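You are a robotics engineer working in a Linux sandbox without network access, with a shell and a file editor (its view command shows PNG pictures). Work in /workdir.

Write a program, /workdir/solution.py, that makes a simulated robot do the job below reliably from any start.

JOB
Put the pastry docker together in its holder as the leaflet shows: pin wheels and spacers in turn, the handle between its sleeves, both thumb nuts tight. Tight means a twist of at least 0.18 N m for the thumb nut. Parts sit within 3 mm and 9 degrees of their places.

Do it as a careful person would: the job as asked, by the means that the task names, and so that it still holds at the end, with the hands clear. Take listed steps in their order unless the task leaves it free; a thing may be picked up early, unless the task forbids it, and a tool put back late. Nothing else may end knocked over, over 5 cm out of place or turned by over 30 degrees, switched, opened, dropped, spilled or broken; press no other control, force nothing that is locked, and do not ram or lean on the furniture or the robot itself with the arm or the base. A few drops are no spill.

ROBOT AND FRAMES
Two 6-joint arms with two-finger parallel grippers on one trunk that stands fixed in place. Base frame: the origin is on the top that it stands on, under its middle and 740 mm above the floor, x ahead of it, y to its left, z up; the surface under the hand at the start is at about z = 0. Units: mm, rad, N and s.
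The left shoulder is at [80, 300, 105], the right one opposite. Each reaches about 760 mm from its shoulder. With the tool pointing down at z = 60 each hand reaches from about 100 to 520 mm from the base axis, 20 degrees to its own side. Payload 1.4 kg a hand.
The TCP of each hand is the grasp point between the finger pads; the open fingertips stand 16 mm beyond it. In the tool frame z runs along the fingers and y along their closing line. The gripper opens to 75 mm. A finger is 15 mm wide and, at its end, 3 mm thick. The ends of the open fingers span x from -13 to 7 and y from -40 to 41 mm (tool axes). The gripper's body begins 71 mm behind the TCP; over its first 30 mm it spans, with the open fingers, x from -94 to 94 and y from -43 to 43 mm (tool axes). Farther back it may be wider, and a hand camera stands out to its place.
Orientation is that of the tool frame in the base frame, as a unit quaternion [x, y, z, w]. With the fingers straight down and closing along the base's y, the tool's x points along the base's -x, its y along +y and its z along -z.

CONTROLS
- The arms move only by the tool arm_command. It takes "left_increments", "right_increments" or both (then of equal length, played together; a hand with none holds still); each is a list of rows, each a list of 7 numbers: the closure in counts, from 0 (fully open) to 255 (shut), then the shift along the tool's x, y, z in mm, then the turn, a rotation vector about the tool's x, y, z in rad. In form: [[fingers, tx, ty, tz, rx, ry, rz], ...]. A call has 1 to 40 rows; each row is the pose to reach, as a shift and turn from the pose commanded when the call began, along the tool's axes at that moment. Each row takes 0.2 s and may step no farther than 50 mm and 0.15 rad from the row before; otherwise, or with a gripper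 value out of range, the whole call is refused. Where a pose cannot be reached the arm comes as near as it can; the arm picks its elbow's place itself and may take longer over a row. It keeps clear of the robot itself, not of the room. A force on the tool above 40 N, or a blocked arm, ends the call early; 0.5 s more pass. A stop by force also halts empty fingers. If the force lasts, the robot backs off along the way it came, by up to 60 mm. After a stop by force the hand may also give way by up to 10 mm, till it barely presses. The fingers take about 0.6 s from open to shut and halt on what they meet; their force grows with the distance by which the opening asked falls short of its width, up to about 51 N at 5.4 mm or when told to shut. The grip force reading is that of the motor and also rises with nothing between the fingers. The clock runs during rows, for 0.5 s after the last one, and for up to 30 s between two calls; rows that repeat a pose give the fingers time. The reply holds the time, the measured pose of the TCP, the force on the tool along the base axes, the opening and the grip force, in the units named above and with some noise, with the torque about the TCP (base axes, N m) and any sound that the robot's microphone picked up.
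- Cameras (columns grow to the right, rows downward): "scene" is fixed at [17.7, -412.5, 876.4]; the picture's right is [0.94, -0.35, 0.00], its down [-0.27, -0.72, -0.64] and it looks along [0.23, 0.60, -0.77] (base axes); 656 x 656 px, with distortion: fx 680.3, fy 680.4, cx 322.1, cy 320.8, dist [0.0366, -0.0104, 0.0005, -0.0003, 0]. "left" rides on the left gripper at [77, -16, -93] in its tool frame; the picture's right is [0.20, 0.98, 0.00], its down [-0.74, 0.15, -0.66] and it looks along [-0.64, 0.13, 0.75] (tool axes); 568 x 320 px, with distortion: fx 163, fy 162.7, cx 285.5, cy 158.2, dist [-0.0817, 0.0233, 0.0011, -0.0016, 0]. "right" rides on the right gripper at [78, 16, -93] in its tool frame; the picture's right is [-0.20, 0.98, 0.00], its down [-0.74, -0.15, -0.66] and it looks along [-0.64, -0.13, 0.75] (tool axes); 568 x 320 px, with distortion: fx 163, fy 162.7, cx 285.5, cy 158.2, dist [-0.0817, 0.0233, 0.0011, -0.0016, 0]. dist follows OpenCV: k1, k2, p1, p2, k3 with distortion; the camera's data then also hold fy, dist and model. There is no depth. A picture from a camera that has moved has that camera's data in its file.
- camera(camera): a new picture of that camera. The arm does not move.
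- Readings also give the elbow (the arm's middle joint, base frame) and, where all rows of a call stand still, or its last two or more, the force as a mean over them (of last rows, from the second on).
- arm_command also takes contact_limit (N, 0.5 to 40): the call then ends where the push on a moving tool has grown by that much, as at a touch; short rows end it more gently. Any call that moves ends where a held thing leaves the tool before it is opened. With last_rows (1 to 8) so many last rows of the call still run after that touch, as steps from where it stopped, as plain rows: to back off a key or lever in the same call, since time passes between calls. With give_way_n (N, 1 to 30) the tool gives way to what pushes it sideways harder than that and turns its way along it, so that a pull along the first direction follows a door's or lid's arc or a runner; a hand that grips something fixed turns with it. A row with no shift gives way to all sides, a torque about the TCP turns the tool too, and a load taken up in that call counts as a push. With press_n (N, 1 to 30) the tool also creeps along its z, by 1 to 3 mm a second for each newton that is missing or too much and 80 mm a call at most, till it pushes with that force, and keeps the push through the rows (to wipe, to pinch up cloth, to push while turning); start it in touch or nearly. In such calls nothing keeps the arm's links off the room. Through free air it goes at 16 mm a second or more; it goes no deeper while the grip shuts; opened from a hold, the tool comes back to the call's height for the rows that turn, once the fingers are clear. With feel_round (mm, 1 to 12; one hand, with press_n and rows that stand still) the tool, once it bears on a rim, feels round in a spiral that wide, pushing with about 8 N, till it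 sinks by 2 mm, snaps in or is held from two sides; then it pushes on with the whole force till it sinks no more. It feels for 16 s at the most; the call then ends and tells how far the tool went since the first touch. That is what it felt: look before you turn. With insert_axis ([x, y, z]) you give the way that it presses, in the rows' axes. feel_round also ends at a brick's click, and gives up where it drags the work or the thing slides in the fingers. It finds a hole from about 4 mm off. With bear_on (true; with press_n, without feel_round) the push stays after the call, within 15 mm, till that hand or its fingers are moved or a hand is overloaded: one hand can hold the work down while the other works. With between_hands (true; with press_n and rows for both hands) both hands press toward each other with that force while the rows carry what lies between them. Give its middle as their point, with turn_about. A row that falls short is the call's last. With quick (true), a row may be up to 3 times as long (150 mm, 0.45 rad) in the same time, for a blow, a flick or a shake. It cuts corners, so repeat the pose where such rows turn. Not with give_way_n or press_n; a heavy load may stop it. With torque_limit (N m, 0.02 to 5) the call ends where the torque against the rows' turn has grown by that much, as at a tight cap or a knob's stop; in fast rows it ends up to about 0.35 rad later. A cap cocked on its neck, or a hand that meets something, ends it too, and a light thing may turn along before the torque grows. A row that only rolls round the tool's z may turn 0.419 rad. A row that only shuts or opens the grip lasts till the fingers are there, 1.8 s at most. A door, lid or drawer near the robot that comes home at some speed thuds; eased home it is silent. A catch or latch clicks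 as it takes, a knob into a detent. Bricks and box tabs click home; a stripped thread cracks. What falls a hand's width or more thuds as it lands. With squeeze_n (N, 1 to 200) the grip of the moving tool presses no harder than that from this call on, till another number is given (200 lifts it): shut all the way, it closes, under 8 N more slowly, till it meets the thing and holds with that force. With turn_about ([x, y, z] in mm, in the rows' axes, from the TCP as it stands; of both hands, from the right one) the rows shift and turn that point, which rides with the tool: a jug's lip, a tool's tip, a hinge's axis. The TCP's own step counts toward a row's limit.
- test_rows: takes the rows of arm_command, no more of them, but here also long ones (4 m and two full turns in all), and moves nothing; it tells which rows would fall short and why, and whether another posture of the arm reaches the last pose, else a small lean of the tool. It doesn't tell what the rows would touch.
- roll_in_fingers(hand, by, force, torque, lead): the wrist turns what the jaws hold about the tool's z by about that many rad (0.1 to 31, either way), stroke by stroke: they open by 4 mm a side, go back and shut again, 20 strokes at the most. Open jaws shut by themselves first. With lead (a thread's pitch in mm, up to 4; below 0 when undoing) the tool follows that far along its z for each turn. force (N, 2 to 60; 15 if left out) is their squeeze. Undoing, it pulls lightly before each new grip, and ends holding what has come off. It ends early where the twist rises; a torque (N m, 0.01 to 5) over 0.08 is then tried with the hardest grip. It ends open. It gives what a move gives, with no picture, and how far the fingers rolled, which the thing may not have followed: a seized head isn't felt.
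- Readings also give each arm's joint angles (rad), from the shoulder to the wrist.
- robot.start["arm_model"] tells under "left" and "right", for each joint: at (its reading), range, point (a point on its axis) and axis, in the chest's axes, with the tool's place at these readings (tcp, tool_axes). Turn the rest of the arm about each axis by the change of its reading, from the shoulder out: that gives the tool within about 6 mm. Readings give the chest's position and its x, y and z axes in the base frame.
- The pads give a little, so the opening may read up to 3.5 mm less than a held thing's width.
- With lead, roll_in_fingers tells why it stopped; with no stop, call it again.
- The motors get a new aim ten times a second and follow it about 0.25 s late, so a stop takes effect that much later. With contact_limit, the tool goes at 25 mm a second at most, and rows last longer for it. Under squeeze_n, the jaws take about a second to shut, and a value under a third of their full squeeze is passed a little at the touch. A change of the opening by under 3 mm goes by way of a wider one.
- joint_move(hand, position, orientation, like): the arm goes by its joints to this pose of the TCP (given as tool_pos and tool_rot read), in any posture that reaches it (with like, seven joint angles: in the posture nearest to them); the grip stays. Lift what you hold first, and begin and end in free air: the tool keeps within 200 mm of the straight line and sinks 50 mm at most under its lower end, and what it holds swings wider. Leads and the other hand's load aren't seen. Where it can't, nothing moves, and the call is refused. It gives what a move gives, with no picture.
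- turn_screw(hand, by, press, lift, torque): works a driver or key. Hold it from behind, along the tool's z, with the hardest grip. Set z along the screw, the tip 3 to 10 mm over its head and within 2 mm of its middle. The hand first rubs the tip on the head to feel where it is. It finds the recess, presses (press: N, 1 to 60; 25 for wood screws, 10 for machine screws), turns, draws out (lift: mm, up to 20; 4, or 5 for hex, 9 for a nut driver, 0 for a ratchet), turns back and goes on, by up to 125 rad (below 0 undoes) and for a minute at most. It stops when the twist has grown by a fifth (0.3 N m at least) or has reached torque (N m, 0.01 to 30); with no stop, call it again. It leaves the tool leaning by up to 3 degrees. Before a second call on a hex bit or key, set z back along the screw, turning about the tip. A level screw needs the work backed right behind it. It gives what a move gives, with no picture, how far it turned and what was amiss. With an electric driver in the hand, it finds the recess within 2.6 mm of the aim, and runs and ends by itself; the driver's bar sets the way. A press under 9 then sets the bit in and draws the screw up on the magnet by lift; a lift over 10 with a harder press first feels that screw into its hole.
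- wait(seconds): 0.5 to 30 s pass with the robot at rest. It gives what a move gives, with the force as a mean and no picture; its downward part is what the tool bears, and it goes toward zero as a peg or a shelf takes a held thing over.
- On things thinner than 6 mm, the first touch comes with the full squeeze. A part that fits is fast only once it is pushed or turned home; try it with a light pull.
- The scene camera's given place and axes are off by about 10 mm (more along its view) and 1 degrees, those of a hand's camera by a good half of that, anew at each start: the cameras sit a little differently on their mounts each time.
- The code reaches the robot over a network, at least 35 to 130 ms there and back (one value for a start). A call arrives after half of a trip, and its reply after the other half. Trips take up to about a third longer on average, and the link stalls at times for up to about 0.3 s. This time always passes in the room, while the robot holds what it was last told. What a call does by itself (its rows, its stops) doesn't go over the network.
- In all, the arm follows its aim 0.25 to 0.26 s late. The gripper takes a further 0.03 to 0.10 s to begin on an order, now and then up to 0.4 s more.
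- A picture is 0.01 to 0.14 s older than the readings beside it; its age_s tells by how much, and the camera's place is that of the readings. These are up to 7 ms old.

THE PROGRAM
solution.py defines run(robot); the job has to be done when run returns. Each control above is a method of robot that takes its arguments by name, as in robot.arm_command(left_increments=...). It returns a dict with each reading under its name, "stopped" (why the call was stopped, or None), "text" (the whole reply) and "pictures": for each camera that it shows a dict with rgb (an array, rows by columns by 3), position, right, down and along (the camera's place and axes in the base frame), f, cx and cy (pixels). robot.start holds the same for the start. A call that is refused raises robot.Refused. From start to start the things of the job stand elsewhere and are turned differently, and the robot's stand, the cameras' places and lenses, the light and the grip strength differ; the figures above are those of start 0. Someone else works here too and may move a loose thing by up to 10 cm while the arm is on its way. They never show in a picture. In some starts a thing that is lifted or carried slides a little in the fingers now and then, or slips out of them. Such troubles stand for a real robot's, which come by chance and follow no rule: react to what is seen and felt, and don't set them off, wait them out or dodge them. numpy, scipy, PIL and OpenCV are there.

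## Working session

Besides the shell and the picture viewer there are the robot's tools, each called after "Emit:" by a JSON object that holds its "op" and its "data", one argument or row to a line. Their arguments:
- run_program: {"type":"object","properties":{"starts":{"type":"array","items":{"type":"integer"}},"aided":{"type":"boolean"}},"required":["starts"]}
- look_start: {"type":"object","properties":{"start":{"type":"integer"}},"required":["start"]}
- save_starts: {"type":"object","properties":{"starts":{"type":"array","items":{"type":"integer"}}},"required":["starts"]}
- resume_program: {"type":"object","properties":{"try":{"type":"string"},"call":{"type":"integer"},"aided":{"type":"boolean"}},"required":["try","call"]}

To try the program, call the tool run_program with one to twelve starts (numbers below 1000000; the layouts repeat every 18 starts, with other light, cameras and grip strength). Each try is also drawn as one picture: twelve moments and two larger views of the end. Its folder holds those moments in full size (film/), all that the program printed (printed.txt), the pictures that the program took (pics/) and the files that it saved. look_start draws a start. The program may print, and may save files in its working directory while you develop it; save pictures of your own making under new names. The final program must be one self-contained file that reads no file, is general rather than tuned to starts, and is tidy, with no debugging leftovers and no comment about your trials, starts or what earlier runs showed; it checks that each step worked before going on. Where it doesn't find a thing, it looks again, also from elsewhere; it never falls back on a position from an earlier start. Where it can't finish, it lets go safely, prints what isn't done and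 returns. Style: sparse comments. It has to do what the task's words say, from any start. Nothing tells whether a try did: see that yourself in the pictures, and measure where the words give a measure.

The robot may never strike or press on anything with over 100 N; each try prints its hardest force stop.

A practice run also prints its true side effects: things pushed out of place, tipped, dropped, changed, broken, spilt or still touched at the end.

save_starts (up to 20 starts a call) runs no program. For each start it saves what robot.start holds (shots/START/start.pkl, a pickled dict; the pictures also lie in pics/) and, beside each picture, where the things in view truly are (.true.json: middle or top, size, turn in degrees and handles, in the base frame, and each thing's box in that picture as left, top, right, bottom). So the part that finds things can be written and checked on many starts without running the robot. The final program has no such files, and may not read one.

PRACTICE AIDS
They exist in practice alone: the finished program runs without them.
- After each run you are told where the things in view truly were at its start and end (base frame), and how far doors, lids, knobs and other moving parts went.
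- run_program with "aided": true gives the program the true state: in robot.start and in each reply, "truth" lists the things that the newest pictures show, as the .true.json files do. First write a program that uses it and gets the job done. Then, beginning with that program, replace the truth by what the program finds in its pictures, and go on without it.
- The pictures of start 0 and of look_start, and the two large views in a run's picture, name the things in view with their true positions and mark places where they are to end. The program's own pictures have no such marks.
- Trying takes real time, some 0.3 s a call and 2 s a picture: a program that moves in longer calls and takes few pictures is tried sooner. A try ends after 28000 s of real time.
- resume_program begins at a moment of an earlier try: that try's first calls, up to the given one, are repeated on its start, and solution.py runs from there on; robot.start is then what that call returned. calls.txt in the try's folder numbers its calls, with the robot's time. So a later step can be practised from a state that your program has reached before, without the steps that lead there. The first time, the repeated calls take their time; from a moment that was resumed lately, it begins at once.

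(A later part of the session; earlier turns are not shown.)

```bash
cd /workdir; cat src/i_job.py
```

```text
# The job

HEIGHTS = {"wheel": 14, "spacer": 12, "sleeve": 48, "handle": 24}
STEPS = ([("frame", 0)] + [("wheel", AXLE), ("spacer", AXLE)] * 4 + [("wheel", AXLE)]
         + [("sleeve", BAR), ("handle", BAR), ("sleeve", BAR), ("plate", 0), ("nut", AXLE), ("nut", BAR)])
TAPS = [(0, 0), (1, 0), (-1, 0), (0, 0), (2, 0), (-2, 0), (0.5, 0.87), (-0.5, -0.87), (-0.5, 0.87),
        (0.5, -0.87), (3, 0), (-3, 0)]
LEAD_IN, TURNS = 5, 6
TIGHT = 0.35


class Job:
    def __init__(self, robot):
        self.table = Table(robot)
        self.arms = self.table.arms
        self.done = 0
        self.places = []
        self.frame = None
        self.lost = None
        self.giver = self.stranded = None
        self.clear_height = 0
        self.unseen = []

    def lay_out(self):
        """Works out every part's seat; the frame stands in for itself until it is seated."""
        holders = [thing for thing in self.table.things if thing.kind == "holder"]
        if not holders:
            raise Setback("the holder was not found")
        seat = Place("frame", holders[0], shift(z=HOLDER_TOP), 15)
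        self.frame = Thing("frame", seat.pose, np.diag([0.8, 0.8, 0.3, 0.012, 0.005, 0.02]))
        self.places, stacks = [seat], {AXLE: 5, BAR: 5}
        for kind, rod in STEPS[1:]:
            height = {"plate": SHOULDER, "nut": SHOULDER + 5}.get(kind) or stacks[rod]
            release = max(SHOULDER - height - 3, 0) if kind in ("wheel", "spacer", "sleeve") else 0
            self.places.append(Place(kind, self.frame, shift(rod, 0, height), STUD_TOP - height, release))
            if kind in HEIGHTS:
                stacks[rod] += HEIGHTS[kind]

    def loose(self, *kinds):
        return [thing for thing in self.table.things
                if thing.kind in kinds and thing.landmark and thing is not self.frame]

    def last_step(self, part):
        return max(step for step, place in enumerate(self.places) if place.kind == part.kind)

    def plan(self, parts, place, later=()):
        """The next move toward the place: part, arm, pick pose and where the part goes."""
        def obstacles(part, arm, ahead=True):
            gone = [thing for thing in self.table.things if ahead and thing.kind in gone_by_then]
            extra = [each for thing in later if ahead for each in thing.blocks]
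            return self.table.obstacles(arm, [part] + gone) + extra

        gone_by_then = {thing.kind for thing in later} - {place.kind, "sleeve"}
        arms = [arm for arm in self.arms if arm.load is None]
        options = []
        for part in parts:
            score, arm, tool = best_transfer(arms, part.kind, part.pose, place, functools.partial(obstacles, part))
            options.append((score + 2 * (arm is self.table.active), part, arm, tool, place))
        detours = [best_handover] * (place.kind == "frame") + [best_relay] if len(arms) == 2 else []
        for detour, part in itertools.product(detours, parts):
            if max(option[0] for option in options) < POOR:
                score, arm, tool, stop = detour(arms, part, place, functools.partial(obstacles, part))
                options.append((score, part, arm, tool, stop))
        best = max(options, key=lambda option: option[0])
        return best[1:] if best[0] > -np.inf else None

    def make_room(self):
        """Moves the parts that would be out of reach once the docker has grown."""
        for part in self.loose(*set(WIDTHS) - {"frame"}):
            last = self.last_step(part)
            later = [Thing(place.kind, place.pose, None) for place in self.places[:last]]
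            try:
                self.empty_hands()
                _, arm, tool, stop = self.plan([part], self.places[last], later) or [None] * 4
                if stop is not None and stop.base is None:
                    self.pick(arm, part, tool)
                    self.set_down(arm, stop)
            except Setback:
                with contextlib.suppress(Setback):
                    self.recover()

    def unblock(self, part):
        """Moves a neighbour of a part that cannot be taken, or else has the part looked for anew."""
        if any(arm.failures for arm in self.arms) or self.giver is not None:
            for arm in self.arms:
                arm.failures = []
            return
        for thing in self.loose(*WIDTHS):
            if thing is not part and clearance(thing.corners, 0, part.blocks) < 50:
                _, arm, tool, stop = best_relay(self.arms, thing, self.places[self.last_step(thing)],
                                                lambda arm, ahead=True: self.table.obstacles(arm, [thing]))
                if arm is not None:
                    self.pick(arm, thing, tool)
                    self.set_down(arm, stop)
                    return
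        self.table.things.remove(part)

    def pick(self, arm, part, tool):
        table, opening = self.table, OPENINGS[part.kind]
        table.go(arm, arm.solve(shift(z=HOVER) @ tool), opening)
        before, view, self.clear_height = part.pose, table.look(arm), tool[Z, 3] + HOVER
        if not table.refind(part, view) and self.giver is None:
            table.things.remove(part)
            self.lost = part.kind, part.middle, [view]
            raise Setback(f"the {part.kind} is gone from its place")
        tool = (shift(*(part.pose - before)[:3, 3]) if part.upright else part.pose @ inv(before)) @ tool
        score = rate(arm, tool[None], [30, 1.5], table.obstacles(arm, [part]), opening)[0]
        if score == -np.inf or not arm.reaches(tool):
            arm.failures.append(arm.solve(tool))
            raise Setback(f"there is no room at the {part.kind}")
        above = shift(z=16 if part.kind == "frame" else part.corners[:, Z].max() + 18 - tool[Z, 3]) @ tool
        try:
            arm.slide(above)
            arm.settle(above, 1.2, 2)
            arm.slide(tool, contact_limit=24)
            arm.settle(tool, 0.7, 3)
            arm.set_fingers(0, squeeze_n=200)
            if not -4.5 < arm.opening - WIDTHS[part.kind] < 4.5:
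                raise Setback(f"the {part.kind} was missed")
        except Setback:
            arm.set_fingers(opening)
            raise
        arm.load = copy.copy(part)
        arm.load.pose = inv(arm.tool()) @ part.pose
        table.things.remove(part)
        if self.giver is None:
            arm.slide(shift(z=HOVER) @ tool, 22)
        else:
            self.hand_over(arm, part)

    def hold_out(self, arm, stop):
        """Keeps the load in the air for the other hand to take."""
        self.table.go(arm, arm.solve(stop.pose @ inv(arm.load.pose)))
        self.table.look(arm)
        self.check_hold(arm)
        self.table.things.append(copy.copy(arm.load))
        self.table.note(self.table.things[-1], arm.tool() @ arm.load.pose)
        self.giver, self.table.active = arm, None

    def hand_over(self, taker, part):
        giver, self.giver, giver.load = self.giver, None, None
        giver.set_fingers(OPENINGS[part.kind])
        self.table.things.append(part)
        self.table.active = giver
        try:
            giver.slide(giver.tool() @ shift(z=-45))
            self.table.park(giver)
        except Setback:
            giver.rest, self.stranded = giver.posture, giver
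        self.table.things.remove(part)
        self.table.active = taker

    def seat_pose(self, arm, place):
        """The tool pose that seats the load as it is held, and the stroke that is free there."""
        hold = inv(arm.load.pose)
        if place.kind in ROUND:
            hold = spin(Z, np.arctan2(hold[X, Y], hold[Y, Y])) @ hold
        scores, tools, strokes = rate_places(arm, place, hold[None], self.table.obstacles(arm))
        turn = norm(untwist(inv(arm.tool()) @ tools[0])[:, 3:], axis=1)
        best = np.argmax(scores[0] + 4 * (turn < 0.13))
        if scores[0, best] == -np.inf:
            raise Setback(f"the {place.kind} is held awkwardly")
        return tools[0, best], strokes[0, best] * AZIMUTH

    def line_up(self, arm, place, doubt=False):
        """Brings the load over the place and measures both; gives what seat_pose gives."""
        looked = False
        for _ in range(5):
            goal, stroke = self.seat_pose(arm, place)
            hover = shift(z=place.heights[0]) @ goal
            miss = untwist(inv(arm.tool()) @ hover)
            if norm(miss[:3]) > 12 or norm(miss[3:]) > 0.2:
                self.table.go(arm, arm.solve(hover))
            elif looked:
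                self.clear_height = hover[Z, 3]
                return goal, stroke
            self.check_hold(arm)
            self.table.look(arm, doubt and not looked)
            looked = True
        raise Setback(f"the {place.kind} could not be lined up")

    @staticmethod
    def check_hold(arm):
        if arm.opening < WIDTHS[arm.load.kind] - 6:
            raise Setback(f"the {arm.load.kind} slipped out")

    def release(self, arm):
        self.check_hold(arm)
        part, arm.load = arm.load, None
        arm.set_fingers(min(WIDTHS[part.kind] + 16, 75))
        return part

    def set_down(self, arm, stop):
        goal, drop = self.line_up(arm, stop)[0], stop.heights[-1]
        if arm.sink(goal, drop - 1, 3) > drop + 8:
            self.table.clutter += Thing(stop.kind, stop.pose, None).blocks
            raise Setback("something is in the way")
        part = self.release(arm)
        self.table.note(part, shift(*(arm.tool() - goal)[:2, 3]) @ stop.pose)
        self.table.things.append(part)
        arm.slide(shift(z=HOVER) @ goal, 22)

    @staticmethod
    def approach(arm, place, goal, offset):
        """Puts the load just over its rod, off by ahead and aside as the camera sees it."""
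        goal = shift(*spin(Z, heading(goal))[:2, :2] @ offset) @ goal
        above = shift(z=place.entry + 3) @ goal
        arm.slide(above)
        arm.settle(above, 0.5)
        return goal

    def insert(self, arm, place):
        """Feels a ring or the plate over the rods' ends, or the frame into its holes."""
        aim, enough = (place.entry - 22, place.entry - 19.5) if place.kind in HEIGHTS else (0.5, 4)
        for tried, tap in enumerate(TAPS):
            goal, _ = self.line_up(arm, place, tried == 3)
            goal = self.approach(arm, place, goal, np.multiply(tap, 1.6 if place.kind == "plate" else 3))
            height = arm.sink(goal, aim, 6 if place.kind == "frame" else 4)
            if aim + 1 < height < place.entry - 4:
                height = arm.sink(goal, aim, 5, (1.2, 2, 3))
            if height < enough:
                return goal
            arm.slide(shift(z=place.heights[0] - height) @ arm.tool())
        raise Setback(f"the {place.kind} would not go on")

    def lower(self, arm, goal):
        """Takes a ring down its rod as far as the hand has room."""
        heights = np.arange(arm.over(goal), 1.5, -3)
        postures = arm.solve(shift(z=heights) @ goal)
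        free = np.logical_and.accumulate(arm.gap(postures, self.table.obstacles(arm), arm.opening + 14) > 4)
        if free.sum() > 1:
            arm.slide(shift(z=heights[free][-1]) @ goal, 10)

    def start_nut(self, arm, place):
        """Feels the stud's end with the nut's face, then turns the nut till it drops over it."""
        goal = self.approach(arm, place, self.line_up(arm, place)[0], (0, 6.5))
        arm.sink(goal, place.entry - 8, 3)
        end = arm.height
        for tried, tap in enumerate(TAPS):
            arm.slide(shift(z=place.heights[0] - arm.over(goal)) @ arm.tool())
            goal, stroke = self.line_up(arm, place, tried == 3)
            goal = self.approach(arm, place, goal, np.multiply(tap, 1.6))
            arm.sink(goal, place.entry - 1, 3)
            axis, start = shift(*apply(arm.tool(), arm.load.middle)), arm.tool()
            arm.swing(axis, start, -stroke, press_n=3, insert_axis=arm.down)
            if arm.height < end - 2.7:
                place.turned = stroke / (2 * np.pi)
                return arm.tool()
            arm.swing(axis, start, 0)
        raise Setback("the nut would not go on")

    def fit_part(self, arm, place):
        goal = self.start_nut(arm, place) if place.screwed else self.insert(arm, place)
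        if place.kind in HEIGHTS:
            self.lower(arm, goal)
        self.enter(self.release(arm), place)
        if place.kind == "frame" or abs(goal[Z, Y]) > 0.5:
            arm.slide(arm.tool() @ shift(z=-45), 22)
        else:
            arm.slide(shift(z=place.heights[0] + 4) @ goal, 22)

    def enter(self, part, place):
        """Counts a part as being at its place, till a look says otherwise."""
        part.pose, part.landmark = shift(z=TURNS * place.screwed) @ place.pose, False
        place.part = self.frame if place.kind == "frame" else part
        self.table.things.append(place.part)

    def confirm(self, place):
        """Checks by sight that the part is at its place, or else looks for it on the table."""
        table, part = self.table, place.part
        near = [] if table.active is None else [table.look(table.active)]
        for view in itertools.chain(near, itertools.islice(table.tour(part.middle), 3)):
            others = [thing for thing in table.things if thing is not part]
            part.support = examine(part.kind, part.pose, [view], others, 1, 1).support
            if part.support > SEEN:
                return
        table.things.remove(part)
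        if table.search(part.kind, part.middle, least=0.5):
            place.part = None
            raise Setback(f"the {part.kind} fell off")
        table.things.append(part)
        self.unseen.append(part.kind)

    def screw(self, place):
        """Runs the nut down in strokes till it is tight."""
        table, before = self.table, place.pose
        arm, goal, stroke = best_screwing(self.arms, place, lambda arm: table.obstacles(arm, [place.part]),
                                          table.active)
        self.clear_height = goal[Z, 3] + place.heights[0] + 8
        table.go(arm, arm.solve(shift(z=place.heights[0] + 8) @ goal), 42)
        table.look(arm)
        goal, axis, drag = place.pose @ inv(before) @ goal, shift(*place.pose[:3, 3]), []
        arm.slide(shift(z=TURNS + 1) @ goal)
        tight = False
        try:
            while not tight:
                place.part.pose = shift(z=max(TURNS - place.turned, 0)) @ place.pose
                home = place.part.pose @ inv(place.pose) @ goal
                arm.set_fingers(37)
                arm.swing(axis, home, 0, 22 * DEG, quick=True)
                arm.settle(home, 1.3, 2)
                arm.set_fingers(0, squeeze_n=25)
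                if abs(arm.opening - WIDTHS["nut"]) > 4:
                    raise Setback("the nut was missed")
                if place.turned > TURNS + 3:
                    self.take_back(place)
                    raise Setback("the nut turns without taking")
                if arm.swing(axis, home, -stroke, torque_limit=0.25):
                    tight = self.tighten(arm, axis, home, stroke, np.median(drag or [0.1]))
                else:
                    drag.append(arm.reading("wrist_torque")[Z])
                place.turned -= untwist(arm.tool() @ inv(home))[5] / (2 * np.pi)
        finally:
            arm.set_fingers(42)
        if place.turned < TURNS - 2.5:
            arm.failures.append(arm.posture)
            raise Setback("the nut binds before it is down")
        place.part.pose = place.pose
        arm.slide(shift(z=place.heights[0] + 4) @ arm.tool(), 22)

    def take_back(self, place):
        """A nut that never gets tight is upside down on its stud, and so still a loose part."""
        nut, place.part, place.turned = place.part, None, 0
        self.table.note(nut, place.pose @ flip("nut"))
        nut.landmark = True

    @staticmethod
    def tighten(arm, axis, home, stroke, drag):
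        """Turns on in small steps; tells whether the twist has grown by enough beyond the drag."""
        arm.set_fingers(0, squeeze_n=200)
        twists = [0]
        for angle in np.arange(untwist(arm.tool() @ inv(home))[5], -stroke, -3 * DEG):
            arm.swing(axis, home, angle - 3 * DEG)
            twists.append(arm.reading("wrist_torque")[Z] - drag)
            if min(twists[-2:]) > TIGHT or min(twists[-6:]) > 0.8 * TIGHT:
                return True
        return False

    def recover(self, place=None):
        """Gets the hand up and clear after a setback, and finds what has been lost."""
        arm = self.table.active
        if arm is None:
            return
        if arm.load is not None:
            arm.set_fingers(0)
            if arm.opening < WIDTHS[arm.load.kind] - 6:
                part, arm.load = arm.load, None
                arm.set_fingers(OPENINGS[part.kind])
                if place and place.kind == part.kind and apart(arm.tool() @ part.pose, place.pose) < 10:
                    self.enter(part, place)
                else:
                    self.lost = part.kind, arm.tool()[:3, 3], []
        up = shift(z=max(self.clear_height - arm.tool()[Z, 3], 10)) @ arm.tool()
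        if arm.chain.margin(arm.solve(up)) > 0:
            arm.slide(up)
        if self.lost is not None:
            lost, self.lost = self.lost, None
            self.table.search(*lost)

    def empty_hands(self):
        """Lays down whatever is held, from a little height only if there is no other way."""
        if self.giver is not None:
            self.table.things.remove(*self.loose("frame"))
            self.giver = None
        for arm in [arm for arm in self.arms if arm.load is not None]:
            kind, hold, blocks = arm.load.kind, inv(arm.load.pose)[None], self.table.obstacles(arm)
            stops = (Place(kind, None, pose, 0, drop) for drop in (0, 5, 20) for rest in RESTS[kind]
                     for pose in free_spots(kind, rest, arm.tool()[:3, 3], blocks))
            stop = next((stop for stop in stops if rate_places(arm, stop, hold, blocks)[0].max() > 4), None)
            if stop is None:
                raise Setback(f"there is nowhere to put the {kind} down")
            self.set_down(arm, stop)

    def fetch(self, place):
        """Picks up a part for the place; gives the arm and where it is to bring the part."""
        if self.stranded is not None:
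            stranded, self.stranded = self.stranded, None
            self.table.park(stranded)
        if not self.loose(place.kind) and not self.table.search(place.kind, place.pose[:3, 3]):
            raise Setback(f"no {place.kind} was found")
        parts = self.loose(place.kind)
        parts = [part for part in parts if apart(part.pose, place.pose) < 10] or parts
        move = self.plan(parts, place)
        if move is None:
            self.unblock(parts[0])
            raise Setback(f"no way was found to take the {place.kind}")
        part, arm, tool, stop = move
        self.pick(arm, part, tool)
        return arm, stop

    def advance(self, place):
        """Brings a part to the place, or nearer to it."""
        arm, stop = self.table.active, place
        if arm is not None and arm.load is not None and arm.load.kind != place.kind:
            self.empty_hands()
        if arm is None or arm.load is None:
            arm, stop = self.fetch(place)
        if stop is place:
            self.fit_part(arm, place)
        elif stop.pose[Z, 3] > 40:
            self.hold_out(arm, stop)
        else:
            self.set_down(arm, stop)

    def mount(self, place):
        setbacks = []
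        for _ in range(14):
            try:
                if place.part is None:
                    self.advance(place)
                if place.part is not None:
                    self.confirm(place)
                    if place.screwed:
                        self.screw(place)
                        self.confirm(place)
                    return
            except Setback as setback:
                setbacks.append(setback)
                with contextlib.suppress(Setback):
                    self.recover(place)
                    if len(setbacks) % 2 == 0:
                        self.empty_hands()
        raise setbacks[-1] if setbacks else Setback(f"the {place.kind} did not get to its place")

    def prepare(self):
        self.table.survey()
        self.table.park(self.table.active)
        self.lay_out()
        self.make_room()

    def work(self):
        self.prepare()
        for place in self.places:
            self.mount(place)
            self.done += 1

    def withdraw(self):
        self.empty_hands()
        if self.table.active is not None:
            self.table.park(self.table.active)


def run(robot):
    job = Job(robot)
    try:
        job.work()
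    except Setback as setback:
        print(f"Stopped: {setback}.")
        print("Not fitted:", ", ".join(kind for kind, _ in STEPS[job.done:]))
    if job.unseen:
        print("Fitted by touch, but not seen in place:", ", ".join(job.unseen))
    try:
        job.withdraw()
    except Setback as setback:
        print(f"The hand could not be put aside: {setback}.")
```

```bash
cd /workdir; cat src/f_find.py src/g_table.py
```

```text
# Finding things

SEEN, CLEARLY_SEEN = 0.42, 0.55
CELL = 2.5
MAP = np.stack(np.meshgrid(np.arange(60, 680, CELL), np.arange(-720, 900, CELL), 8.0,
                           indexing="ij"), -1)[:, :, 0]
COUNTS = {"holder": 1, "frame": 1, "plate": 1, "handle": 1, "wheel": 5, "spacer": 4,
          "sleeve": 2, "nut": 2}
TONES = {"spacer": BLUE, "sleeve": BLACK, "nut": BLACK, "handle": RED}
RESTS = {"wheel": [shift()], "holder": [shift()],
         "spacer": [shift(), shift(0, -6, 11) @ ON_SIDE],
         "sleeve": [shift(), shift(0, -24, 11.3) @ ON_SIDE],
         "nut": [shift(), shift(0, -7, 12.4) @ ON_SIDE],
         "handle": [shift(-59), shift(-59, -12, 12) @ ON_SIDE],
         "plate": [shift(z=13), shift()],
         "frame": [shift(0, -64, 15) @ spin(X, -94.8 * DEG) @ spin(Z, turn) for turn in (0, np.pi)]}


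def footprint(corners, size):
    rim = cv2.convexHull((corners[:, ::-1] * 16).round().astype(np.int32))
    return cv2.fillConvexPoly(np.zeros(size, np.float32), rim, 1, shift=4)


def grown(mask, cells):
    return cv2.dilate(mask, cv2.getStructuringElement(cv2.MORPH_ELLIPSE, (2 * cells + 1,) * 2))


def covered(things, cells):
    mask = np.zeros(MAP.shape[:2], np.float32)
    for thing in things:
        mask += footprint((thing.corners - MAP[0, 0])[:, :2] / CELL, mask.shape)
    return grown(mask, cells) > 0


def patches(mask):
    count, labels = cv2.connectedComponents(mask.astype(np.uint8))
    return [MAP[labels == label] for label in range(1, count)]


def best_views(views, thing, count=4):
    corners, middle = thing.corners, thing.middle
    sharpness = [view.locate(corners)[1].mean() ** 3 * view.pose[Z, 3]
                 / norm(view.pose[:3, 3] - middle) ** 2 for view in views]
    return [views[i] for i in np.argsort(sharpness)[::-1][:count]
            if sharpness[i] > max(0.4 * max(sharpness), 3e-4)]


def examine(kind, pose, views, others, spread=4.0, rise=0.05):
    """A thing of this kind fitted near the pose, with the support that the pictures give it."""
    found = Thing(kind, pose, None)
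    views = best_views(views, found) if len(views) > 1 else views
    turn = {"wheel": 0.15, "nut": 0.2}.get(kind, 1e-3) if found.upright else 0.02 * spread
    for phase in (0, 15 * DEG, 30 * DEG)[:(1 + 2 * (kind == "wheel")) * bool(views)]:
        thing = Thing(kind, pose @ spin(Z, phase), flat_play(pose, spread, turn, rise))
        thing.search(views, others)
        thing.support = thing.fit(views, others)
        found = max(found, thing, key=lambda each: each.support)
    return found


class TopMap:
    """The tones of the table top as a set of pictures shows it."""

    def __init__(self, views, tall=()):
        self.views = views
        self.tones = np.zeros(MAP.shape[:2] + (4,), np.float32)
        total = np.full(MAP.shape[:2], 1e-4, np.float32)
        for view in views:
            pixels, seen = view.locate(MAP)
            clear = view.without([apply(inv(view.pose), thing.corners) for thing in tall])
            weight = seen * (view.pose[Z, 3] / norm(MAP - view.pose[:3, 3], axis=2)) ** 5
            weight *= view.sample(clear.astype(np.float32), pixels)
            self.tones += weight[..., None] * view.sample(view.tones(), pixels)
            total += weight
        self.tones /= total[..., None]
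        self.well_seen = total > 0.015

    def leaflets(self):
        """Blocks for the leaflets, which stand at the back and lean away."""
        taken = (self.tones.sum(2) > 0.55).astype(np.uint8)
        closed = cv2.morphologyEx(taken, cv2.MORPH_CLOSE, np.ones((11, 11)))
        wide = cv2.morphologyEx(closed, cv2.MORPH_OPEN, np.ones((3, 75)))
        blocks = []
        for patch in patches(taken & grown(wide, 4)):
            if patch[:, X].max() > 620 and len(patch) > 1500:
                foot = patch[patch[:, X] < patch[:, X].min() + 45]
                yaw = (block_round(foot)[6] + np.pi / 4) % (np.pi / 2) - np.pi / 4
                foot = apply(spin(Z, -yaw), foot)
                (near, right, _), (_, left, _) = foot.min(0), foot.max(0)
                middle = apply(spin(Z, yaw), [near + 156, (left + right) / 2, 0])
                blocks.append(block(*middle[:2], 300, 0, 300, left - right + 6, yaw, 0.25))
        return blocks

    def clutter(self, things, blocks):
        """Blocks for whatever else stands on the table."""
        taken = (self.tones.sum(2) > 0.45) & ~covered(things, 20) & (clearance(MAP[:, :, None], 0, blocks) > 45)
        taken = cv2.morphologyEx(taken.astype(np.uint8), cv2.MORPH_OPEN, np.ones((7, 7)))
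        return [block_round(patch + [0, 0, 54]) for patch in patches(taken) if patch[:, X].max() > 130]

    def proposals(self, kind, rest, allowed):
        """Poses at which the map has the kind's tone and form, the best first."""
        corners, tones = apply(rest, SHAPES[kind].corners), self.tones[..., TONES.get(kind, PALE)]
        size = int(norm(corners[:, :2], axis=1).max() / CELL) + 8
        yaws = np.arange(0, np.pi, 4 if kind in ROUND and rest[Z, Z] > 0.9 else 10 * DEG)
        scores = []
        for yaw in yaws:
            rim, shape = apply(spin(Z, yaw), corners)[:, :2] / CELL, (2 * size + 1,) * 2
            whole = footprint(rim + size, shape)
            core = footprint(rim * 0.65 + size, shape) if kind == "wheel" else whole
            around = grown(whole, 6) - grown(whole, 2)
            scores.append(cv2.filter2D(tones, -1, core / core.sum() - 1.3 * around / around.sum()))
        best, yaws = np.max(scores, 0), yaws[np.argmax(scores, 0)]
        peaks = np.argwhere((best == cv2.dilate(best, np.ones((9, 9)))) & (best > 0.15) & allowed)
        return [shift(*MAP[row, column, :2]) @ spin(Z, yaws[row, column])
                for row, column in sorted(peaks, key=lambda peak: -best[tuple(peak)])]

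    def candidates(self, kind, count, allowed, things, fallen):
        found = []
        for rest in RESTS[kind] if fallen else RESTS[kind][:kind != "frame"]:
            for spot in self.proposals(kind, rest, allowed)[:count + (8 if kind in ROUND else 3)]:
                turns = {"handle": (0, np.pi), "frame": (0, np.pi),
                         "holder": (np.pi * (spot[Y, X] > 0),)}.get(kind, (0,))
                found += [examine(kind, spot @ spin(Z, turn) @ rest, self.views, things) for turn in turns]
        for spot in self.proposals("board", shift(), allowed)[:3 * (kind == "frame")]:
            boards = [examine("laden board", spot @ spin(Z, turn * np.pi / 2), self.views, things, 6)
                      for turn in range(4)]
            board = max(boards, key=lambda each: each.support)
            frame = examine(kind, board.pose @ ON_BOARD, self.views, things, 1.5)
            frame.support = max(frame.support, (frame.support + board.support) / 2)
            found.append(frame)
        return found

    def find(self, kind, things, blocks, fallen=False):
        """Things of this kind that the pictures show beside the known ones, the clearest first."""
        missing = COUNTS[kind] - sum(thing.kind == kind for thing in things)
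        allowed = self.well_seen & (clearance(MAP[:, :, None], 0, blocks) > 5)
        allowed &= ~covered([thing for thing in things if thing.kind in COUNTS], 1)
        found, taken = self.candidates(kind, missing, allowed, things, fallen), []
        for thing in sorted(found, key=lambda thing: -thing.support):
            alone = all(norm(thing.middle - other.middle) > 22 for other in taken)
            if alone and len(taken) < missing and thing.support > SEEN:
                thing.hold_at(thing.pose, flat_play(thing.pose, 10, 0.1))
                taken.append(thing)
        return taken


# The work place

INNER_STANCES = [(0, 210, 330, 15, 0, 70), (-5, 300, 340, 25, 0, 45), (0, 210, 330, 15, 0, 0),
                 (-10, 230, 360, 25, -30, 80), (-15, 310, 330, 20, -20, 95),
                 (-45, 260, 350, 20, -25, 90), (-50, 330, 350, 30, 0, 40), (-70, 220, 330, 15, 0, 0),
                 (-35, 190, 300, 5, 0, 0), (-68, 300, 350, 20, 25, -90),
                 (-45, 330, 330, 20, 20, -95), (-25, 300, 330, 15, 25, -90),
                 (-20, 230, 360, 25, 30, -80)]
OUTER_STANCES = [(20, 230, 360, 25, -30, 80), (25, 300, 330, 15, -20, 90), (35, 200, 300, 5, 0, 0),
                 (55, 300, 330, 15, -25, 90), (70, 220, 330, 15, 0, 0), (85, 250, 350, 20, -25, 90)]
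STANDS = {"frame": ("board", ON_BOARD), "plate": ("rack", shift(z=13))}


class Table(Scene):
    """Knows what stands where, and moves the arms among it to look."""

    def __init__(self, robot):
        self.link = Link(robot)
        super().__init__([Arm(self.link, side) for side in ("left", "right")])
        self.leaflets, self.clutter = [block(930, 0, 900, 0, 1000, 3000, 0, 0.25)], []
        self.footings = [block(*arm.chain.base[:2], 20, 0, 72, 200) for arm in self.arms]
        self.floor = 85
        self.sides = [-420, 420]
        self.active = None

    def obstacles(self, arm, without=()):
        blocks = [block(0, 0, 900, 30), block(0, 0, 70, 60), block(1190, 0, 900, 0, 1000, 3000)]
        for other in self.arms:
            if arm not in (None, other):
                blocks += other.blocks(other.rest if other.load is None else other.posture)
        blocks += [block(0, side + np.sign(side) * 500, 900, 0, 3000, 1000) for side in self.sides]
        things = [each for thing in self.things if thing not in without for each in thing.blocks]
        return blocks + self.footings + self.leaflets + self.clutter + things

    def go(self, arm, posture, opening=None):
        if self.active not in (None, arm):
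            self.park(self.active)
        self.active = arm
        arm.travel(posture, self.obstacles(arm) + [block(0, 0, self.floor, 0, 3000, 3000)], opening)

    def stances(self, arm, rows, room=12):
        """Those of the stances, mirrored to the arm's side, that are free."""
        mirror = [arm.outward, 1, 1, 1, arm.outward, arm.outward]
        postures = np.array([arm.chain.stance(*np.multiply(row, mirror)) for row in rows])
        return list(postures[arm.gap(postures, self.obstacles(arm), 75) > room])

    def park(self, arm):
        free = self.stances(arm, [(swing, 170, 340, 10, 0, 0) for swing in range(60, -21, -20)])
        if not free:
            raise Setback("no room to put the arm aside")
        self.go(arm, free[0])
        arm.rest, self.active = free[0], None

    def picture(self, arm):
        self.link.call("wait", seconds=0.6)
        return View(arm, self.link.call("camera", camera=arm.side)["pictures"][arm.side])

    def sweep(self, arm, postures):
        views = []
        for posture in postures:
            with contextlib.suppress(Setback):
                self.go(arm, posture, (75, 30)[len(views) % 2])
                views.append(self.picture(arm))
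        return views

    def missing(self):
        return [kind for kind, count in COUNTS.items()
                if sum(thing.kind == kind for thing in self.things) < count]

    def widen(self):
        """The arms may go a little beyond the outermost part: the walls are farther."""
        spots = np.array([thing.corners[:, Y].mean() for thing in self.things] + [0])
        self.sides = [min(self.sides[0], spots.min() - 200), max(self.sides[1], spots.max() + 125)]

    def take_stock(self, kinds):
        top = TopMap(self.views)
        self.leaflets = top.leaflets()
        for kind in kinds:
            self.things += top.find(kind, self.things, self.leaflets + self.footings)
        self.register(self.views, (2.5, 2, 1.5, 1))
        self.clutter = top.clutter(self.things, self.leaflets + self.footings)
        self.widen()

    def survey(self):
        """Calibrates both arms and finds the parts, from pictures taken all over the table."""
        self.park(self.arms[0])
        for arm in self.arms[::-1]:
            views = self.sweep(arm, self.stances(arm, INNER_STANCES))
            if len(views) < 8:
                raise Setback("the table could not be looked over")
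            self.views += views
            self.tips += [(views[first], fingertips(views[first::2])) for first in (0, 1)]
        self.bootstrap()
        self.take_stock([kind for kind in COUNTS if kind not in ("frame", "plate")])
        self.things = []
        self.take_stock(COUNTS)
        visited = []
        for arm in self.arms * 3:
            outermost = max([thing.middle[Y] * arm.outward for thing in self.things], default=0)
            fresh = [posture for posture in self.stances(arm, OUTER_STANCES)
                     if not any(np.allclose(posture, other) for other in visited)]
            if fresh and (self.missing() or outermost > 480):
                visited += fresh
                self.views += self.sweep(arm, fresh)
                self.register(self.views, (3, 1.5))
                self.take_stock(self.missing())
        self.views, self.calibrated, self.floor = [], True, 0
        found, self.things = self.things, []
        for thing in found:
            self.add(thing)

    def add(self, thing):
        """Takes a newly found thing into account, and the stand that it may lie on."""
        self.note(thing, thing.pose)
        self.things.append(thing)
        self.clutter = [each for each in self.clutter if norm(each[:2] - thing.middle[:2]) > thing.shape.radius]
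        if thing.kind in STANDS:
            kind, seat = STANDS[thing.kind]
            pose = thing.pose @ inv(seat)
            if norm(pose[Z, 2:] - [1, 0]) < 4 and all(other.kind != kind for other in self.things):
                self.things.append(Thing(kind, pose, flat_play(pose, 1.5, 0.02)))
        self.widen()

    @staticmethod
    def note(thing, pose):
        thing.hold_at(pose, flat_play(pose, 0.6, 0.01))
        thing.doubted = False

    def look(self, arm, doubt=False):
        """A picture that fixes where the hand truly is, and how it holds its load."""
        view = self.picture(arm)
        if arm.load is not None:
            self.measure_load(view, arm.load, doubt)
            view.cover_hand(arm.load.bodies)
        self.register([view], (4, 2.5, 1.5, 1))
        arm.local = view.pose @ inv(arm.camera(view.posture)[0])
        return view

    @staticmethod
    def measure_load(view, load, doubt):
        """Fits the load near its last known hold, and farther off if that fails or is in doubt."""
        close = copy.copy(view)
        close.pose, close.clear = view.arm.mount, view.without([])
        hand = Thing(None, shift(), None)
        hand.shape = Shape()
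        for body in hand_bodies(view.opening):
            hand.shape.solid(body)
        pads, own = adjoint(inv(load.pose) @ shift(z=9)), np.eye(6)[:, 5:]
        spins = {"wheel": 0.15, "nut": 0.03, "spacer": 1e-3, "sleeve": 1e-3}
        best = None
        for slide, pivot in ((1.5, 0.04), (5, 0.2)):
            play = np.hstack([pads * [slide, 0.4, slide, 0.015, pivot, 0.015], own * spins.get(load.kind, 0)])
            trial = Thing(load.kind, load.pose, play)
            trial.search([close], [hand], 1200)
            trial.support = trial.fit([close], [hand])
            if best is None or trial.support > best.support + 0.06:
                best = trial
            if best.support > 0.38 and not doubt:
                break
        load.pose, load.support = best.pose, best.support

    def refind(self, thing, view):
        """Fits a thing anew near its known place; tells whether it can be taken to be there."""
        others = [other for other in self.things if other is not thing]
        if len(view.outline(thing, others)) < 30:
            doubted, thing.doubted = thing.doubted, True
            return not doubted
        found = max((examine(thing.kind, thing.pose, [view], others, spread) for spread in (2, 6)),
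                    key=lambda each: each.support)
        thing.support = found.support
        if there := found.support > (0.3 if thing.kind == "frame" else 0.37):
            self.note(thing, found.pose)
        return there

    def tour(self, near):
        """Pictures from high up, taken one after the other, first those that show the spot near."""
        stops = [(arm, posture) for arm in self.arms if arm.load is None
                 for posture in self.stances(arm, INNER_STANCES + OUTER_STANCES)]

        def distance(stop):
            camera = stop[0].camera(stop[1])[0]
            spot = camera[:3, 3] - camera[:3, Z] * camera[Z, 3] / min(camera[Z, Z], -0.7) / 2
            return norm((spot - near)[:2]) + 120 * (stop[0] is not self.active)

        while stops:
            arm, posture = stops.pop(np.argmin([distance(stop) for stop in stops]))
            with contextlib.suppress(Setback):
                self.go(arm, posture, 75)
                yield self.look(arm)

    def search(self, kind, near, views=(), least=SEEN):
        """Looks for a thing that is gone from its place; tells whether it was found."""
        views, tour, best = list(views), self.tour(near), Thing(kind, None, None)
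        tall = [thing for thing in self.things if thing.middle[Z] > 30]
        while best.support < CLEARLY_SEEN:
            fresh = list(itertools.islice(tour, 2 if len(views) < 4 else 4))
            if not fresh:
                break
            views += fresh
            found = TopMap(views[-12:], tall).find(kind, self.things, self.leaflets + self.footings, True)
            best = max([best, *found], key=lambda thing: thing.support)
        if best.support > least:
            self.add(best)
        return best.support > least
```

```bash
cd /workdir; cat src/d_shapes.py src/e_scene.py
```

```text
# The parts

def circle(diameter, corners=24, x=0.0):
    angles = (np.arange(corners) + 0.5) * 2 * np.pi / corners
    return np.column_stack([np.cos(angles), np.sin(angles)]) * diameter / 2 + [x, 0]


def rectangle(length, width, radius=0.0, x=0.0):
    corners = circle(2 * radius, 20 if radius else 4)
    return corners + np.sign(circle(1, len(corners))) * [length / 2 - radius, width / 2 - radius] + [x, 0]


class Shape:
    """Convex solids, and edge points: place, tangent, two face normals, sharpness, length."""

    def __init__(self):
        self.edges = np.zeros((0, 14))
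        self.solids, self.bodies = [], []

    def add_edges(self, starts, ends, one, other, sharp):
        lengths = norm(ends - starts, axis=1, keepdims=True)
        counts = np.maximum((lengths / 1.5).round(), 1)
        rows = np.hstack(np.broadcast_arrays(starts, (ends - starts) / lengths, one, other))
        rows = np.column_stack([rows, np.broadcast_to(sharp, len(rows)), lengths / counts])
        rows = np.repeat(rows, counts[:, 0].astype(int), 0)
        steps = np.concatenate([np.arange(count) + 0.5 for count in counts[:, 0]])
        rows[:, :3] += rows[:, 3:6] * rows[:, 13:] * steps[:, None]
        self.edges = np.vstack([self.edges, rows])

    def prism(self, base, low, high, place=np.eye(4), top=None, rims=(True, True)):
        """rims: for the lower and upper rim, whether it is sharp, or None if it is no edge."""
        lower = apply(place, np.insert(base, 2, low, 1))
        upper = apply(place, np.insert(base if top is None else top, 2, high, 1))
        normals = np.cross(np.roll(lower, -1, 0) - lower, upper - lower)
        normals /= norm(normals, axis=1, keepdims=True)
        for rim, facing, sharp in zip((lower, upper), (-1, 1), rims):
            if sharp is not None:
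                self.add_edges(rim, np.roll(rim, -1, 0), normals, facing * place[:3, Z], sharp)
        self.add_edges(lower, upper, normals, np.roll(normals, 1, 0), len(base) == 4)
        return self.solid(np.vstack([lower, upper]))

    def solid(self, corners):
        self.bodies.append(corners)
        self.solids.append(np.unique(ConvexHull(corners).equations.round(5), axis=0))
        return self

    def hole(self, rim, *faces):
        for height, facing in zip(faces, (1, -1)):
            corners = np.insert(rim, 2, height, 1)
            self.add_edges(corners, np.roll(corners, -1, 0), [0, 0, facing], [0, 0, facing], True)
        return self

    def join(self, other, place):
        vectors = (other.edges[:, 3:12].reshape(-1, 3) @ place[:3, :3].T).reshape(-1, 9)
        edges = np.hstack([apply(place, other.edges[:, :3]), vectors, other.edges[:, 12:]])
        self.edges = np.vstack([self.edges, edges])
        for body in other.bodies:
            self.solid(apply(place, body))
        return self

    def hides(self, points, eye):
        planes = np.vstack(self.solids)
        firsts = np.cumsum([0] + [len(solid) for solid in self.solids[:-1]])
        rate = (eye - points) @ planes[:, :3].T + 1e-9
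        crossing = -(points @ planes[:, :3].T + planes[:, 3] + 0.25) / rate
        enters = np.maximum.reduceat(np.where(rate < 0, crossing, 0), firsts, 1)
        leaves = np.minimum.reduceat(np.where(rate > 0, crossing, 1), firsts, 1)
        return (np.maximum(enters, 0) < np.minimum(leaves, 1)).any(1)

    def visible(self, eye):
        rays = eye - self.edges[:, :3]
        rays /= norm(rays, axis=1, keepdims=True)
        one, other = (rays * self.edges[:, 6:9]).sum(1), (rays * self.edges[:, 9:12]).sum(1)
        edges = self.edges[(one * other < 0) | (self.edges[:, 12] * np.minimum(one, other) > 0.1)]
        return edges[~self.hides(edges[:, :3], eye)]

    def corners(self):
        corners = np.vstack(self.bodies)
        return corners[ConvexHull(corners).vertices]

    def centre(self):
        return (self.corners.min(0) + self.corners.max(0)) / 2

    def radius(self):
        return norm(self.corners - self.centre, axis=1).max()


AXLE, BAR = -28, 28
HOLDER_TOP, SHOULDER, STUD_TOP = 22, 127, 143
ALONG_X, ON_SIDE = spin(Y, np.pi / 2), spin(X, -np.pi / 2)
ON_BOARD = spin(Z, np.pi / 2) @ shift(0, -72, 24) @ ON_SIDE


def ring_shape(diameter, bore, height, corners=24):
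    return Shape().prism(circle(diameter, corners), 0, height).hole(circle(bore, 16), height, 0)


def wheel_shape():
    shape = ring_shape(34, 11.2, 14, 32)
    for pin in range(16):
        place = shift(z=7 + 3.5 * (-1) ** pin) @ spin(Z, pin * np.pi / 8) @ ALONG_X
        shape.prism(circle(4.4, 6), 17, 26.3, place, circle(2.9, 6), (None, False))
    return shape


def plate_shape():
    shape = Shape().prism(rectangle(86, 30, 8.5), 0, 5)
    return shape.hole(circle(6.6, 12, AXLE), 5, 0).hole(circle(6.6, 12, BAR), 5, 0)


def handle_shape():
    shape = Shape().prism(rectangle(22.5, 22.5), 0, 24).hole(rectangle(11.3, 11.3), 24, 0)
    profile = [(11.2, 15.5), (26, 15.6), (40, 22.9), (89, 24.8), (122, 24.6), (130, 17.6)]
    for (start, thin), (end, thick) in zip(profile, profile[1:]):
        shape.prism(circle(thin), start, end, shift(z=12.2) @ ALONG_X, circle(thick),
                    (None, False if end == 130 else None))
    return shape


def frame_shape():
    shape = Shape().prism(rectangle(86, 30, 8.5), 0, 5)
    shape.prism(circle(8.8, 20, AXLE), 5, SHOULDER).prism(rectangle(9.8, 9.8, 0, BAR), 5, SHOULDER)
    for x, foot in ((AXLE, 13.5), (BAR, 11)):
        shape.prism(circle(5.6, 12, x), SHOULDER, STUD_TOP, rims=(None, True))
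        shape.prism(circle(0.7 * foot, 16, x), -15, -11, top=circle(foot, 16, x), rims=(False, None))
        shape.prism(circle(foot, 16, x), -11, 0, rims=(None, True))
    return shape


def holder_shape():
    shape = Shape().prism(rectangle(120, 56, 8.3), 1, HOLDER_TOP, rims=(None, True))
    shape.hole(circle(17, 20, AXLE), HOLDER_TOP).hole(circle(13, 20, BAR), HOLDER_TOP)
    return shape.prism(rectangle(160, 20), 0, 2, rims=(False, False))


def rack_shape(length, width, rail, spacing, height):
    shape = Shape().prism(rectangle(length, width), 0, 4.5)
    for x in (-spacing / 2, spacing / 2):
        shape.prism(rectangle(6, rail, 0, x), 4.5, height)
    return shape


SHAPES = {"wheel": wheel_shape(), "spacer": ring_shape(21.8, 11.5, 12),
          "sleeve": ring_shape(22.5, 16, 48), "nut": ring_shape(25.6, 7, 14, 12),
          "handle": handle_shape(), "plate": plate_shape(), "frame": frame_shape(),
          "holder": holder_shape(), "board": rack_shape(118, 108, 100, 90, 19),
          "rack": rack_shape(76, 50, 38, 30, 13)}
SHAPES["laden board"] = Shape().join(SHAPES["board"], shift()).join(SHAPES["frame"], ON_BOARD)
ROUND = ("wheel", "spacer", "sleeve", "nut")


# The scene

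SAMPLES = np.random.default_rng(0).normal(size=(1200, 7)) * (np.arange(1200) > 0)[:, None]


def flat_play(pose, spread, turn, rise=0.05, tip=1e-3):
    """The play of a thing that lies on the table, in its own axes."""
    axes = block_diag(pose[:3, :3].T, pose[:3, :3].T)
    return axes * [spread, spread, rise, tip, tip, turn]


class Thing:
    """Something in the pictures. The columns of play are the ways it may differ from anchor."""

    def __init__(self, kind, pose, play):
        self.kind, self.shape = kind, SHAPES.get(kind)
        self.pose = self.anchor = pose
        self.play = play
        self.landmark = True
        self.support = 0
        self.doubted = False

    @property
    def firmness(self):
        return inv(self.play @ self.play.T)

    @property
    def corners(self):
        return apply(self.pose, self.shape.corners)

    @property
    def middle(self):
        return apply(self.pose, self.shape.centre)

    @property
    def upright(self):
        return self.kind in ROUND and abs(self.pose[Z, Z]) > 0.8

    @property
    def bodies(self):
        bodies = [self.shape.corners] if self.kind in ("wheel", "handle") else self.shape.bodies
        return [apply(self.pose, body) for body in bodies]

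    @property
    def balls(self):
        points = apply(self.pose, self.shape.edges[:, :3])
        return np.insert(points[np.unique(points // 20, axis=0, return_index=True)[1]], 3, 5, 1)

    @property
    def blocks(self):
        if self.upright:
            corners = self.corners
            radius = norm(corners[:, :2] - self.middle[:2], axis=1).max()
            return [block(*self.middle[:2], corners[:, Z].max(), radius)]
        return [block_round(body) for body in self.bodies]

    def hold_at(self, pose, play):
        self.pose = self.anchor = pose
        self.play = play

    def may_hide(self, other, eye):
        near, far = self.middle - eye, other.middle - eye
        share = min(near @ far / (far @ far), 1)
        return norm(near - share * far) < self.shape.radius + share * other.shape.radius

    def search(self, views, others=(), count=400):
        """Moves the thing within its play to where its outline agrees best with the pictures."""
        best = np.zeros(self.play.shape[1])
        for scale, samples in ((1, count), (0.3, count // 3)):
            steps = best + scale * SAMPLES[:samples, :len(best)]
            poses = self.anchor @ twist(steps @ self.play.T)
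            outlines = [view.outline(self, others) for view in views]
            scores = sum(view.agreement(outline, poses) for view, outline in zip(views, outlines))
            scores = scores / (sum(map(len, outlines)) + 1) - 0.005 * (steps ** 2).sum(1)
            best, self.pose = steps[scores.argmax()], poses[scores.argmax()]
        return scores.max()

    def fit(self, views, others=(), radii=(2.5, 1.5, 1, 1)):
        """Fits the pose to the edges; gives the share of the outline that is then seen."""
        for radius in radii:
            hessian = self.firmness
            gradient = -hessian @ untwist(inv(self.anchor) @ self.pose)
            seen = [[0]]
            for view in views:
                outline = view.outline(self, others)
                if len(outline):
                    sighting, place = view.sighting(outline, radius), inv(view.pose) @ self.pose
                    misses, slopes = view.residuals(apply(place, sighting[:, :3]), sighting)
                    weights = sighting[:, 7] / (1 + (misses / radius) ** 2)
                    slopes = slopes @ adjoint(place) * weights[:, None]
                    hessian = hessian + slopes.T @ slopes
                    gradient = gradient + slopes.T @ (misses * weights)
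                    seen.append(sighting[:, 7] ** 2 * (np.abs(misses) < 0.7))
            self.pose = self.pose @ twist(np.linalg.solve(hessian, gradient))
        return np.concatenate(seen).mean()


class Scene:
    """Keeps the things and the arms' calibration in agreement with all pictures."""

    ARM_PLAY = np.r_[[1.5 * DEG] * 3, [2.5 * DEG] * 3, [3] * 3, [0.6 * DEG] * 2, [6, 6, 9], [DEG] * 3]

    def __init__(self, arms):
        self.arms = arms
        self.views, self.tips, self.things = [], [], []
        self.calibrated = False

    def adjust(self, views, rounds, tolerance):
        """Bundle adjustment of these views, the things in them and, at first, the calibration."""
        arms = [] if self.calibrated else self.arms
        things = list({thing: None for view in views for thing in view.sightings})
        sizes = [17] * len(arms) + [6] * len(things)
        columns = dict(zip(arms + things, np.split(np.arange(sum(sizes)), np.cumsum(sizes))))
        prior = block_diag(*[np.diag(self.ARM_PLAY ** -2) for _ in arms],
                           *[thing.firmness for thing in things])
        slacks = {}
        for _ in range(rounds if things else 0):
            state = [arm.errors for arm in arms]
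            state += [untwist(inv(thing.anchor) @ thing.pose) for thing in things]
            hessian, gradient = prior.copy(), -prior @ np.concatenate(state)
            for view, sighting in self.tips if arms else []:
                misses, slopes = view.residuals(apply(inv(view.arm.mount), sighting[:, :3]), sighting)
                slopes, used = -slopes * sighting[:, 7:], columns[view.arm][11:]
                hessian[np.ix_(used, used)] += slopes.T @ slopes
                gradient[used] += slopes.T @ (misses * sighting[:, 7])
            for view in views:
                if view.sightings:
                    used = np.concatenate([columns[key] for key in (view.arm, *view.sightings)
                                           if key in columns])
                    normal = self.view_equations(view, tolerance)
                    slack = np.linalg.solve(normal[:6, :6], normal[:6, 6:])
                    normal = normal[6:, 6:] - normal[6:, :6] @ slack
                    hessian[np.ix_(used, used)] += normal[:-1, :-1]
                    gradient[used] += normal[:-1, -1]
                    slacks[view] = slack, used
            step = np.linalg.solve(hessian, gradient)
            for arm in arms:
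                arm.errors = arm.errors + step[columns[arm]]
            for thing in things:
                thing.pose = thing.pose @ twist(step[columns[thing]])
            for view, (slack, used) in slacks.items():
                view.slack = slack @ np.r_[-step[used], 1]
        for view in views:
            view.slack = view.slack * (view in slacks)
            view.pose = view.arm.camera(view.posture)[0] @ twist(view.slack)

    def view_equations(self, view, tolerance):
        """Normal equations over the view's own slack, its arm's errors and the things in it."""
        pose, effects = view.arm.camera(view.posture)
        back = inv(pose @ twist(view.slack))
        sightings = list(view.sightings.values())
        owner = np.repeat(np.arange(len(sightings)), [len(each) for each in sightings])
        places = [back @ thing.pose for thing in view.sightings]
        points = np.vstack([apply(place, each[:, :3]) for place, each in zip(places, sightings)])
        misses, slopes = view.residuals(points, np.vstack(sightings))
        weights = np.vstack(sightings)[:, 7] / (1 + (misses / tolerance) ** 2)
        rows = [-slopes] if self.calibrated else [-slopes, -slopes @ effects]
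        rows += [slopes @ adjoint(place) * (owner == i)[:, None] for i, place in enumerate(places)]
        rows = np.column_stack(rows + [misses - slopes @ view.slack]) * weights[:, None]
        normal = rows.T @ rows
        normal[:6, :6] += inv(self.wobble(effects) @ self.wobble(effects).T)
        return normal

    @staticmethod
    def wobble(effects):
        """The ways in which a camera may stand off its calibrated pose."""
        return np.hstack([effects[:, :6] * 0.2 * DEG, np.diag([0.3] * 3 + [0.001] * 3)])

    def register(self, views, radii):
        """Adjusts to the edges of the known things."""
        for radius in radii:
            for view in views:
                view.sightings = {}
                for thing in self.things:
                    near = norm(thing.middle - view.pose[:3, 3]) < 560
                    if near and thing.landmark and view.locate(thing.corners)[1].mean() > 0.3:
                        outline = view.outline(thing, self.things)
                        if len(outline) > 12:
                            view.sightings[thing] = view.sighting(outline, radius)
            self.adjust(views, 2, radius)

    def bootstrap(self):
        """A first calibration, from blobs of colour that several pictures show."""
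        for arm in self.arms:
            for _ in range(3):
                rows = [view.residuals(apply(inv(arm.mount), sighting[:, :3]), sighting)
                        for view, sighting in self.tips if view.arm is arm]
                misses, slopes = map(np.concatenate, zip(*rows))
                arm.errors[11:14] -= np.linalg.lstsq(slopes[:, :3], misses, rcond=None)[0]
        for view in self.views:
            view.pose = view.arm.camera(view.posture)[0]
            view.cover_hand()
        blobs = [(view, *blob) for view in self.views for blob in view.blobs()]
        tones = np.array([tone for _, tone, _ in blobs])
        for radius in (45, 35, 25, 18, 12, 10):
            spots = np.array([view.ground(pixel, 10)[0] for view, _, pixel in blobs])
            distances = norm(spots[:, None] - spots, axis=2) + 1e3 * (tones[:, None] != tones)
            left = np.ones(len(blobs), bool)
            for view in self.views:
                view.sightings = {}
            while left.any():
                seed = np.argmax(np.exp(-2 * (distances / radius) ** 2) @ left * left)
                group = [i for i in np.argsort(-distances[seed]) if left[i] and distances[seed, i] < radius]
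                left[group] = False
                play = flat_play(np.eye(4), 50, 1e-3, 10 if tones[seed] == BLACK else 2)
                thing = Thing(None, shift(*spots[group].mean(0)), play)
                for i in group if len(group) > 1 else []:
                    blobs[i][0].sightings[thing] = point_sighting([0, 0, 0], blobs[i][2], 1.5)
            self.adjust(self.views, 3, radius / 4)
```

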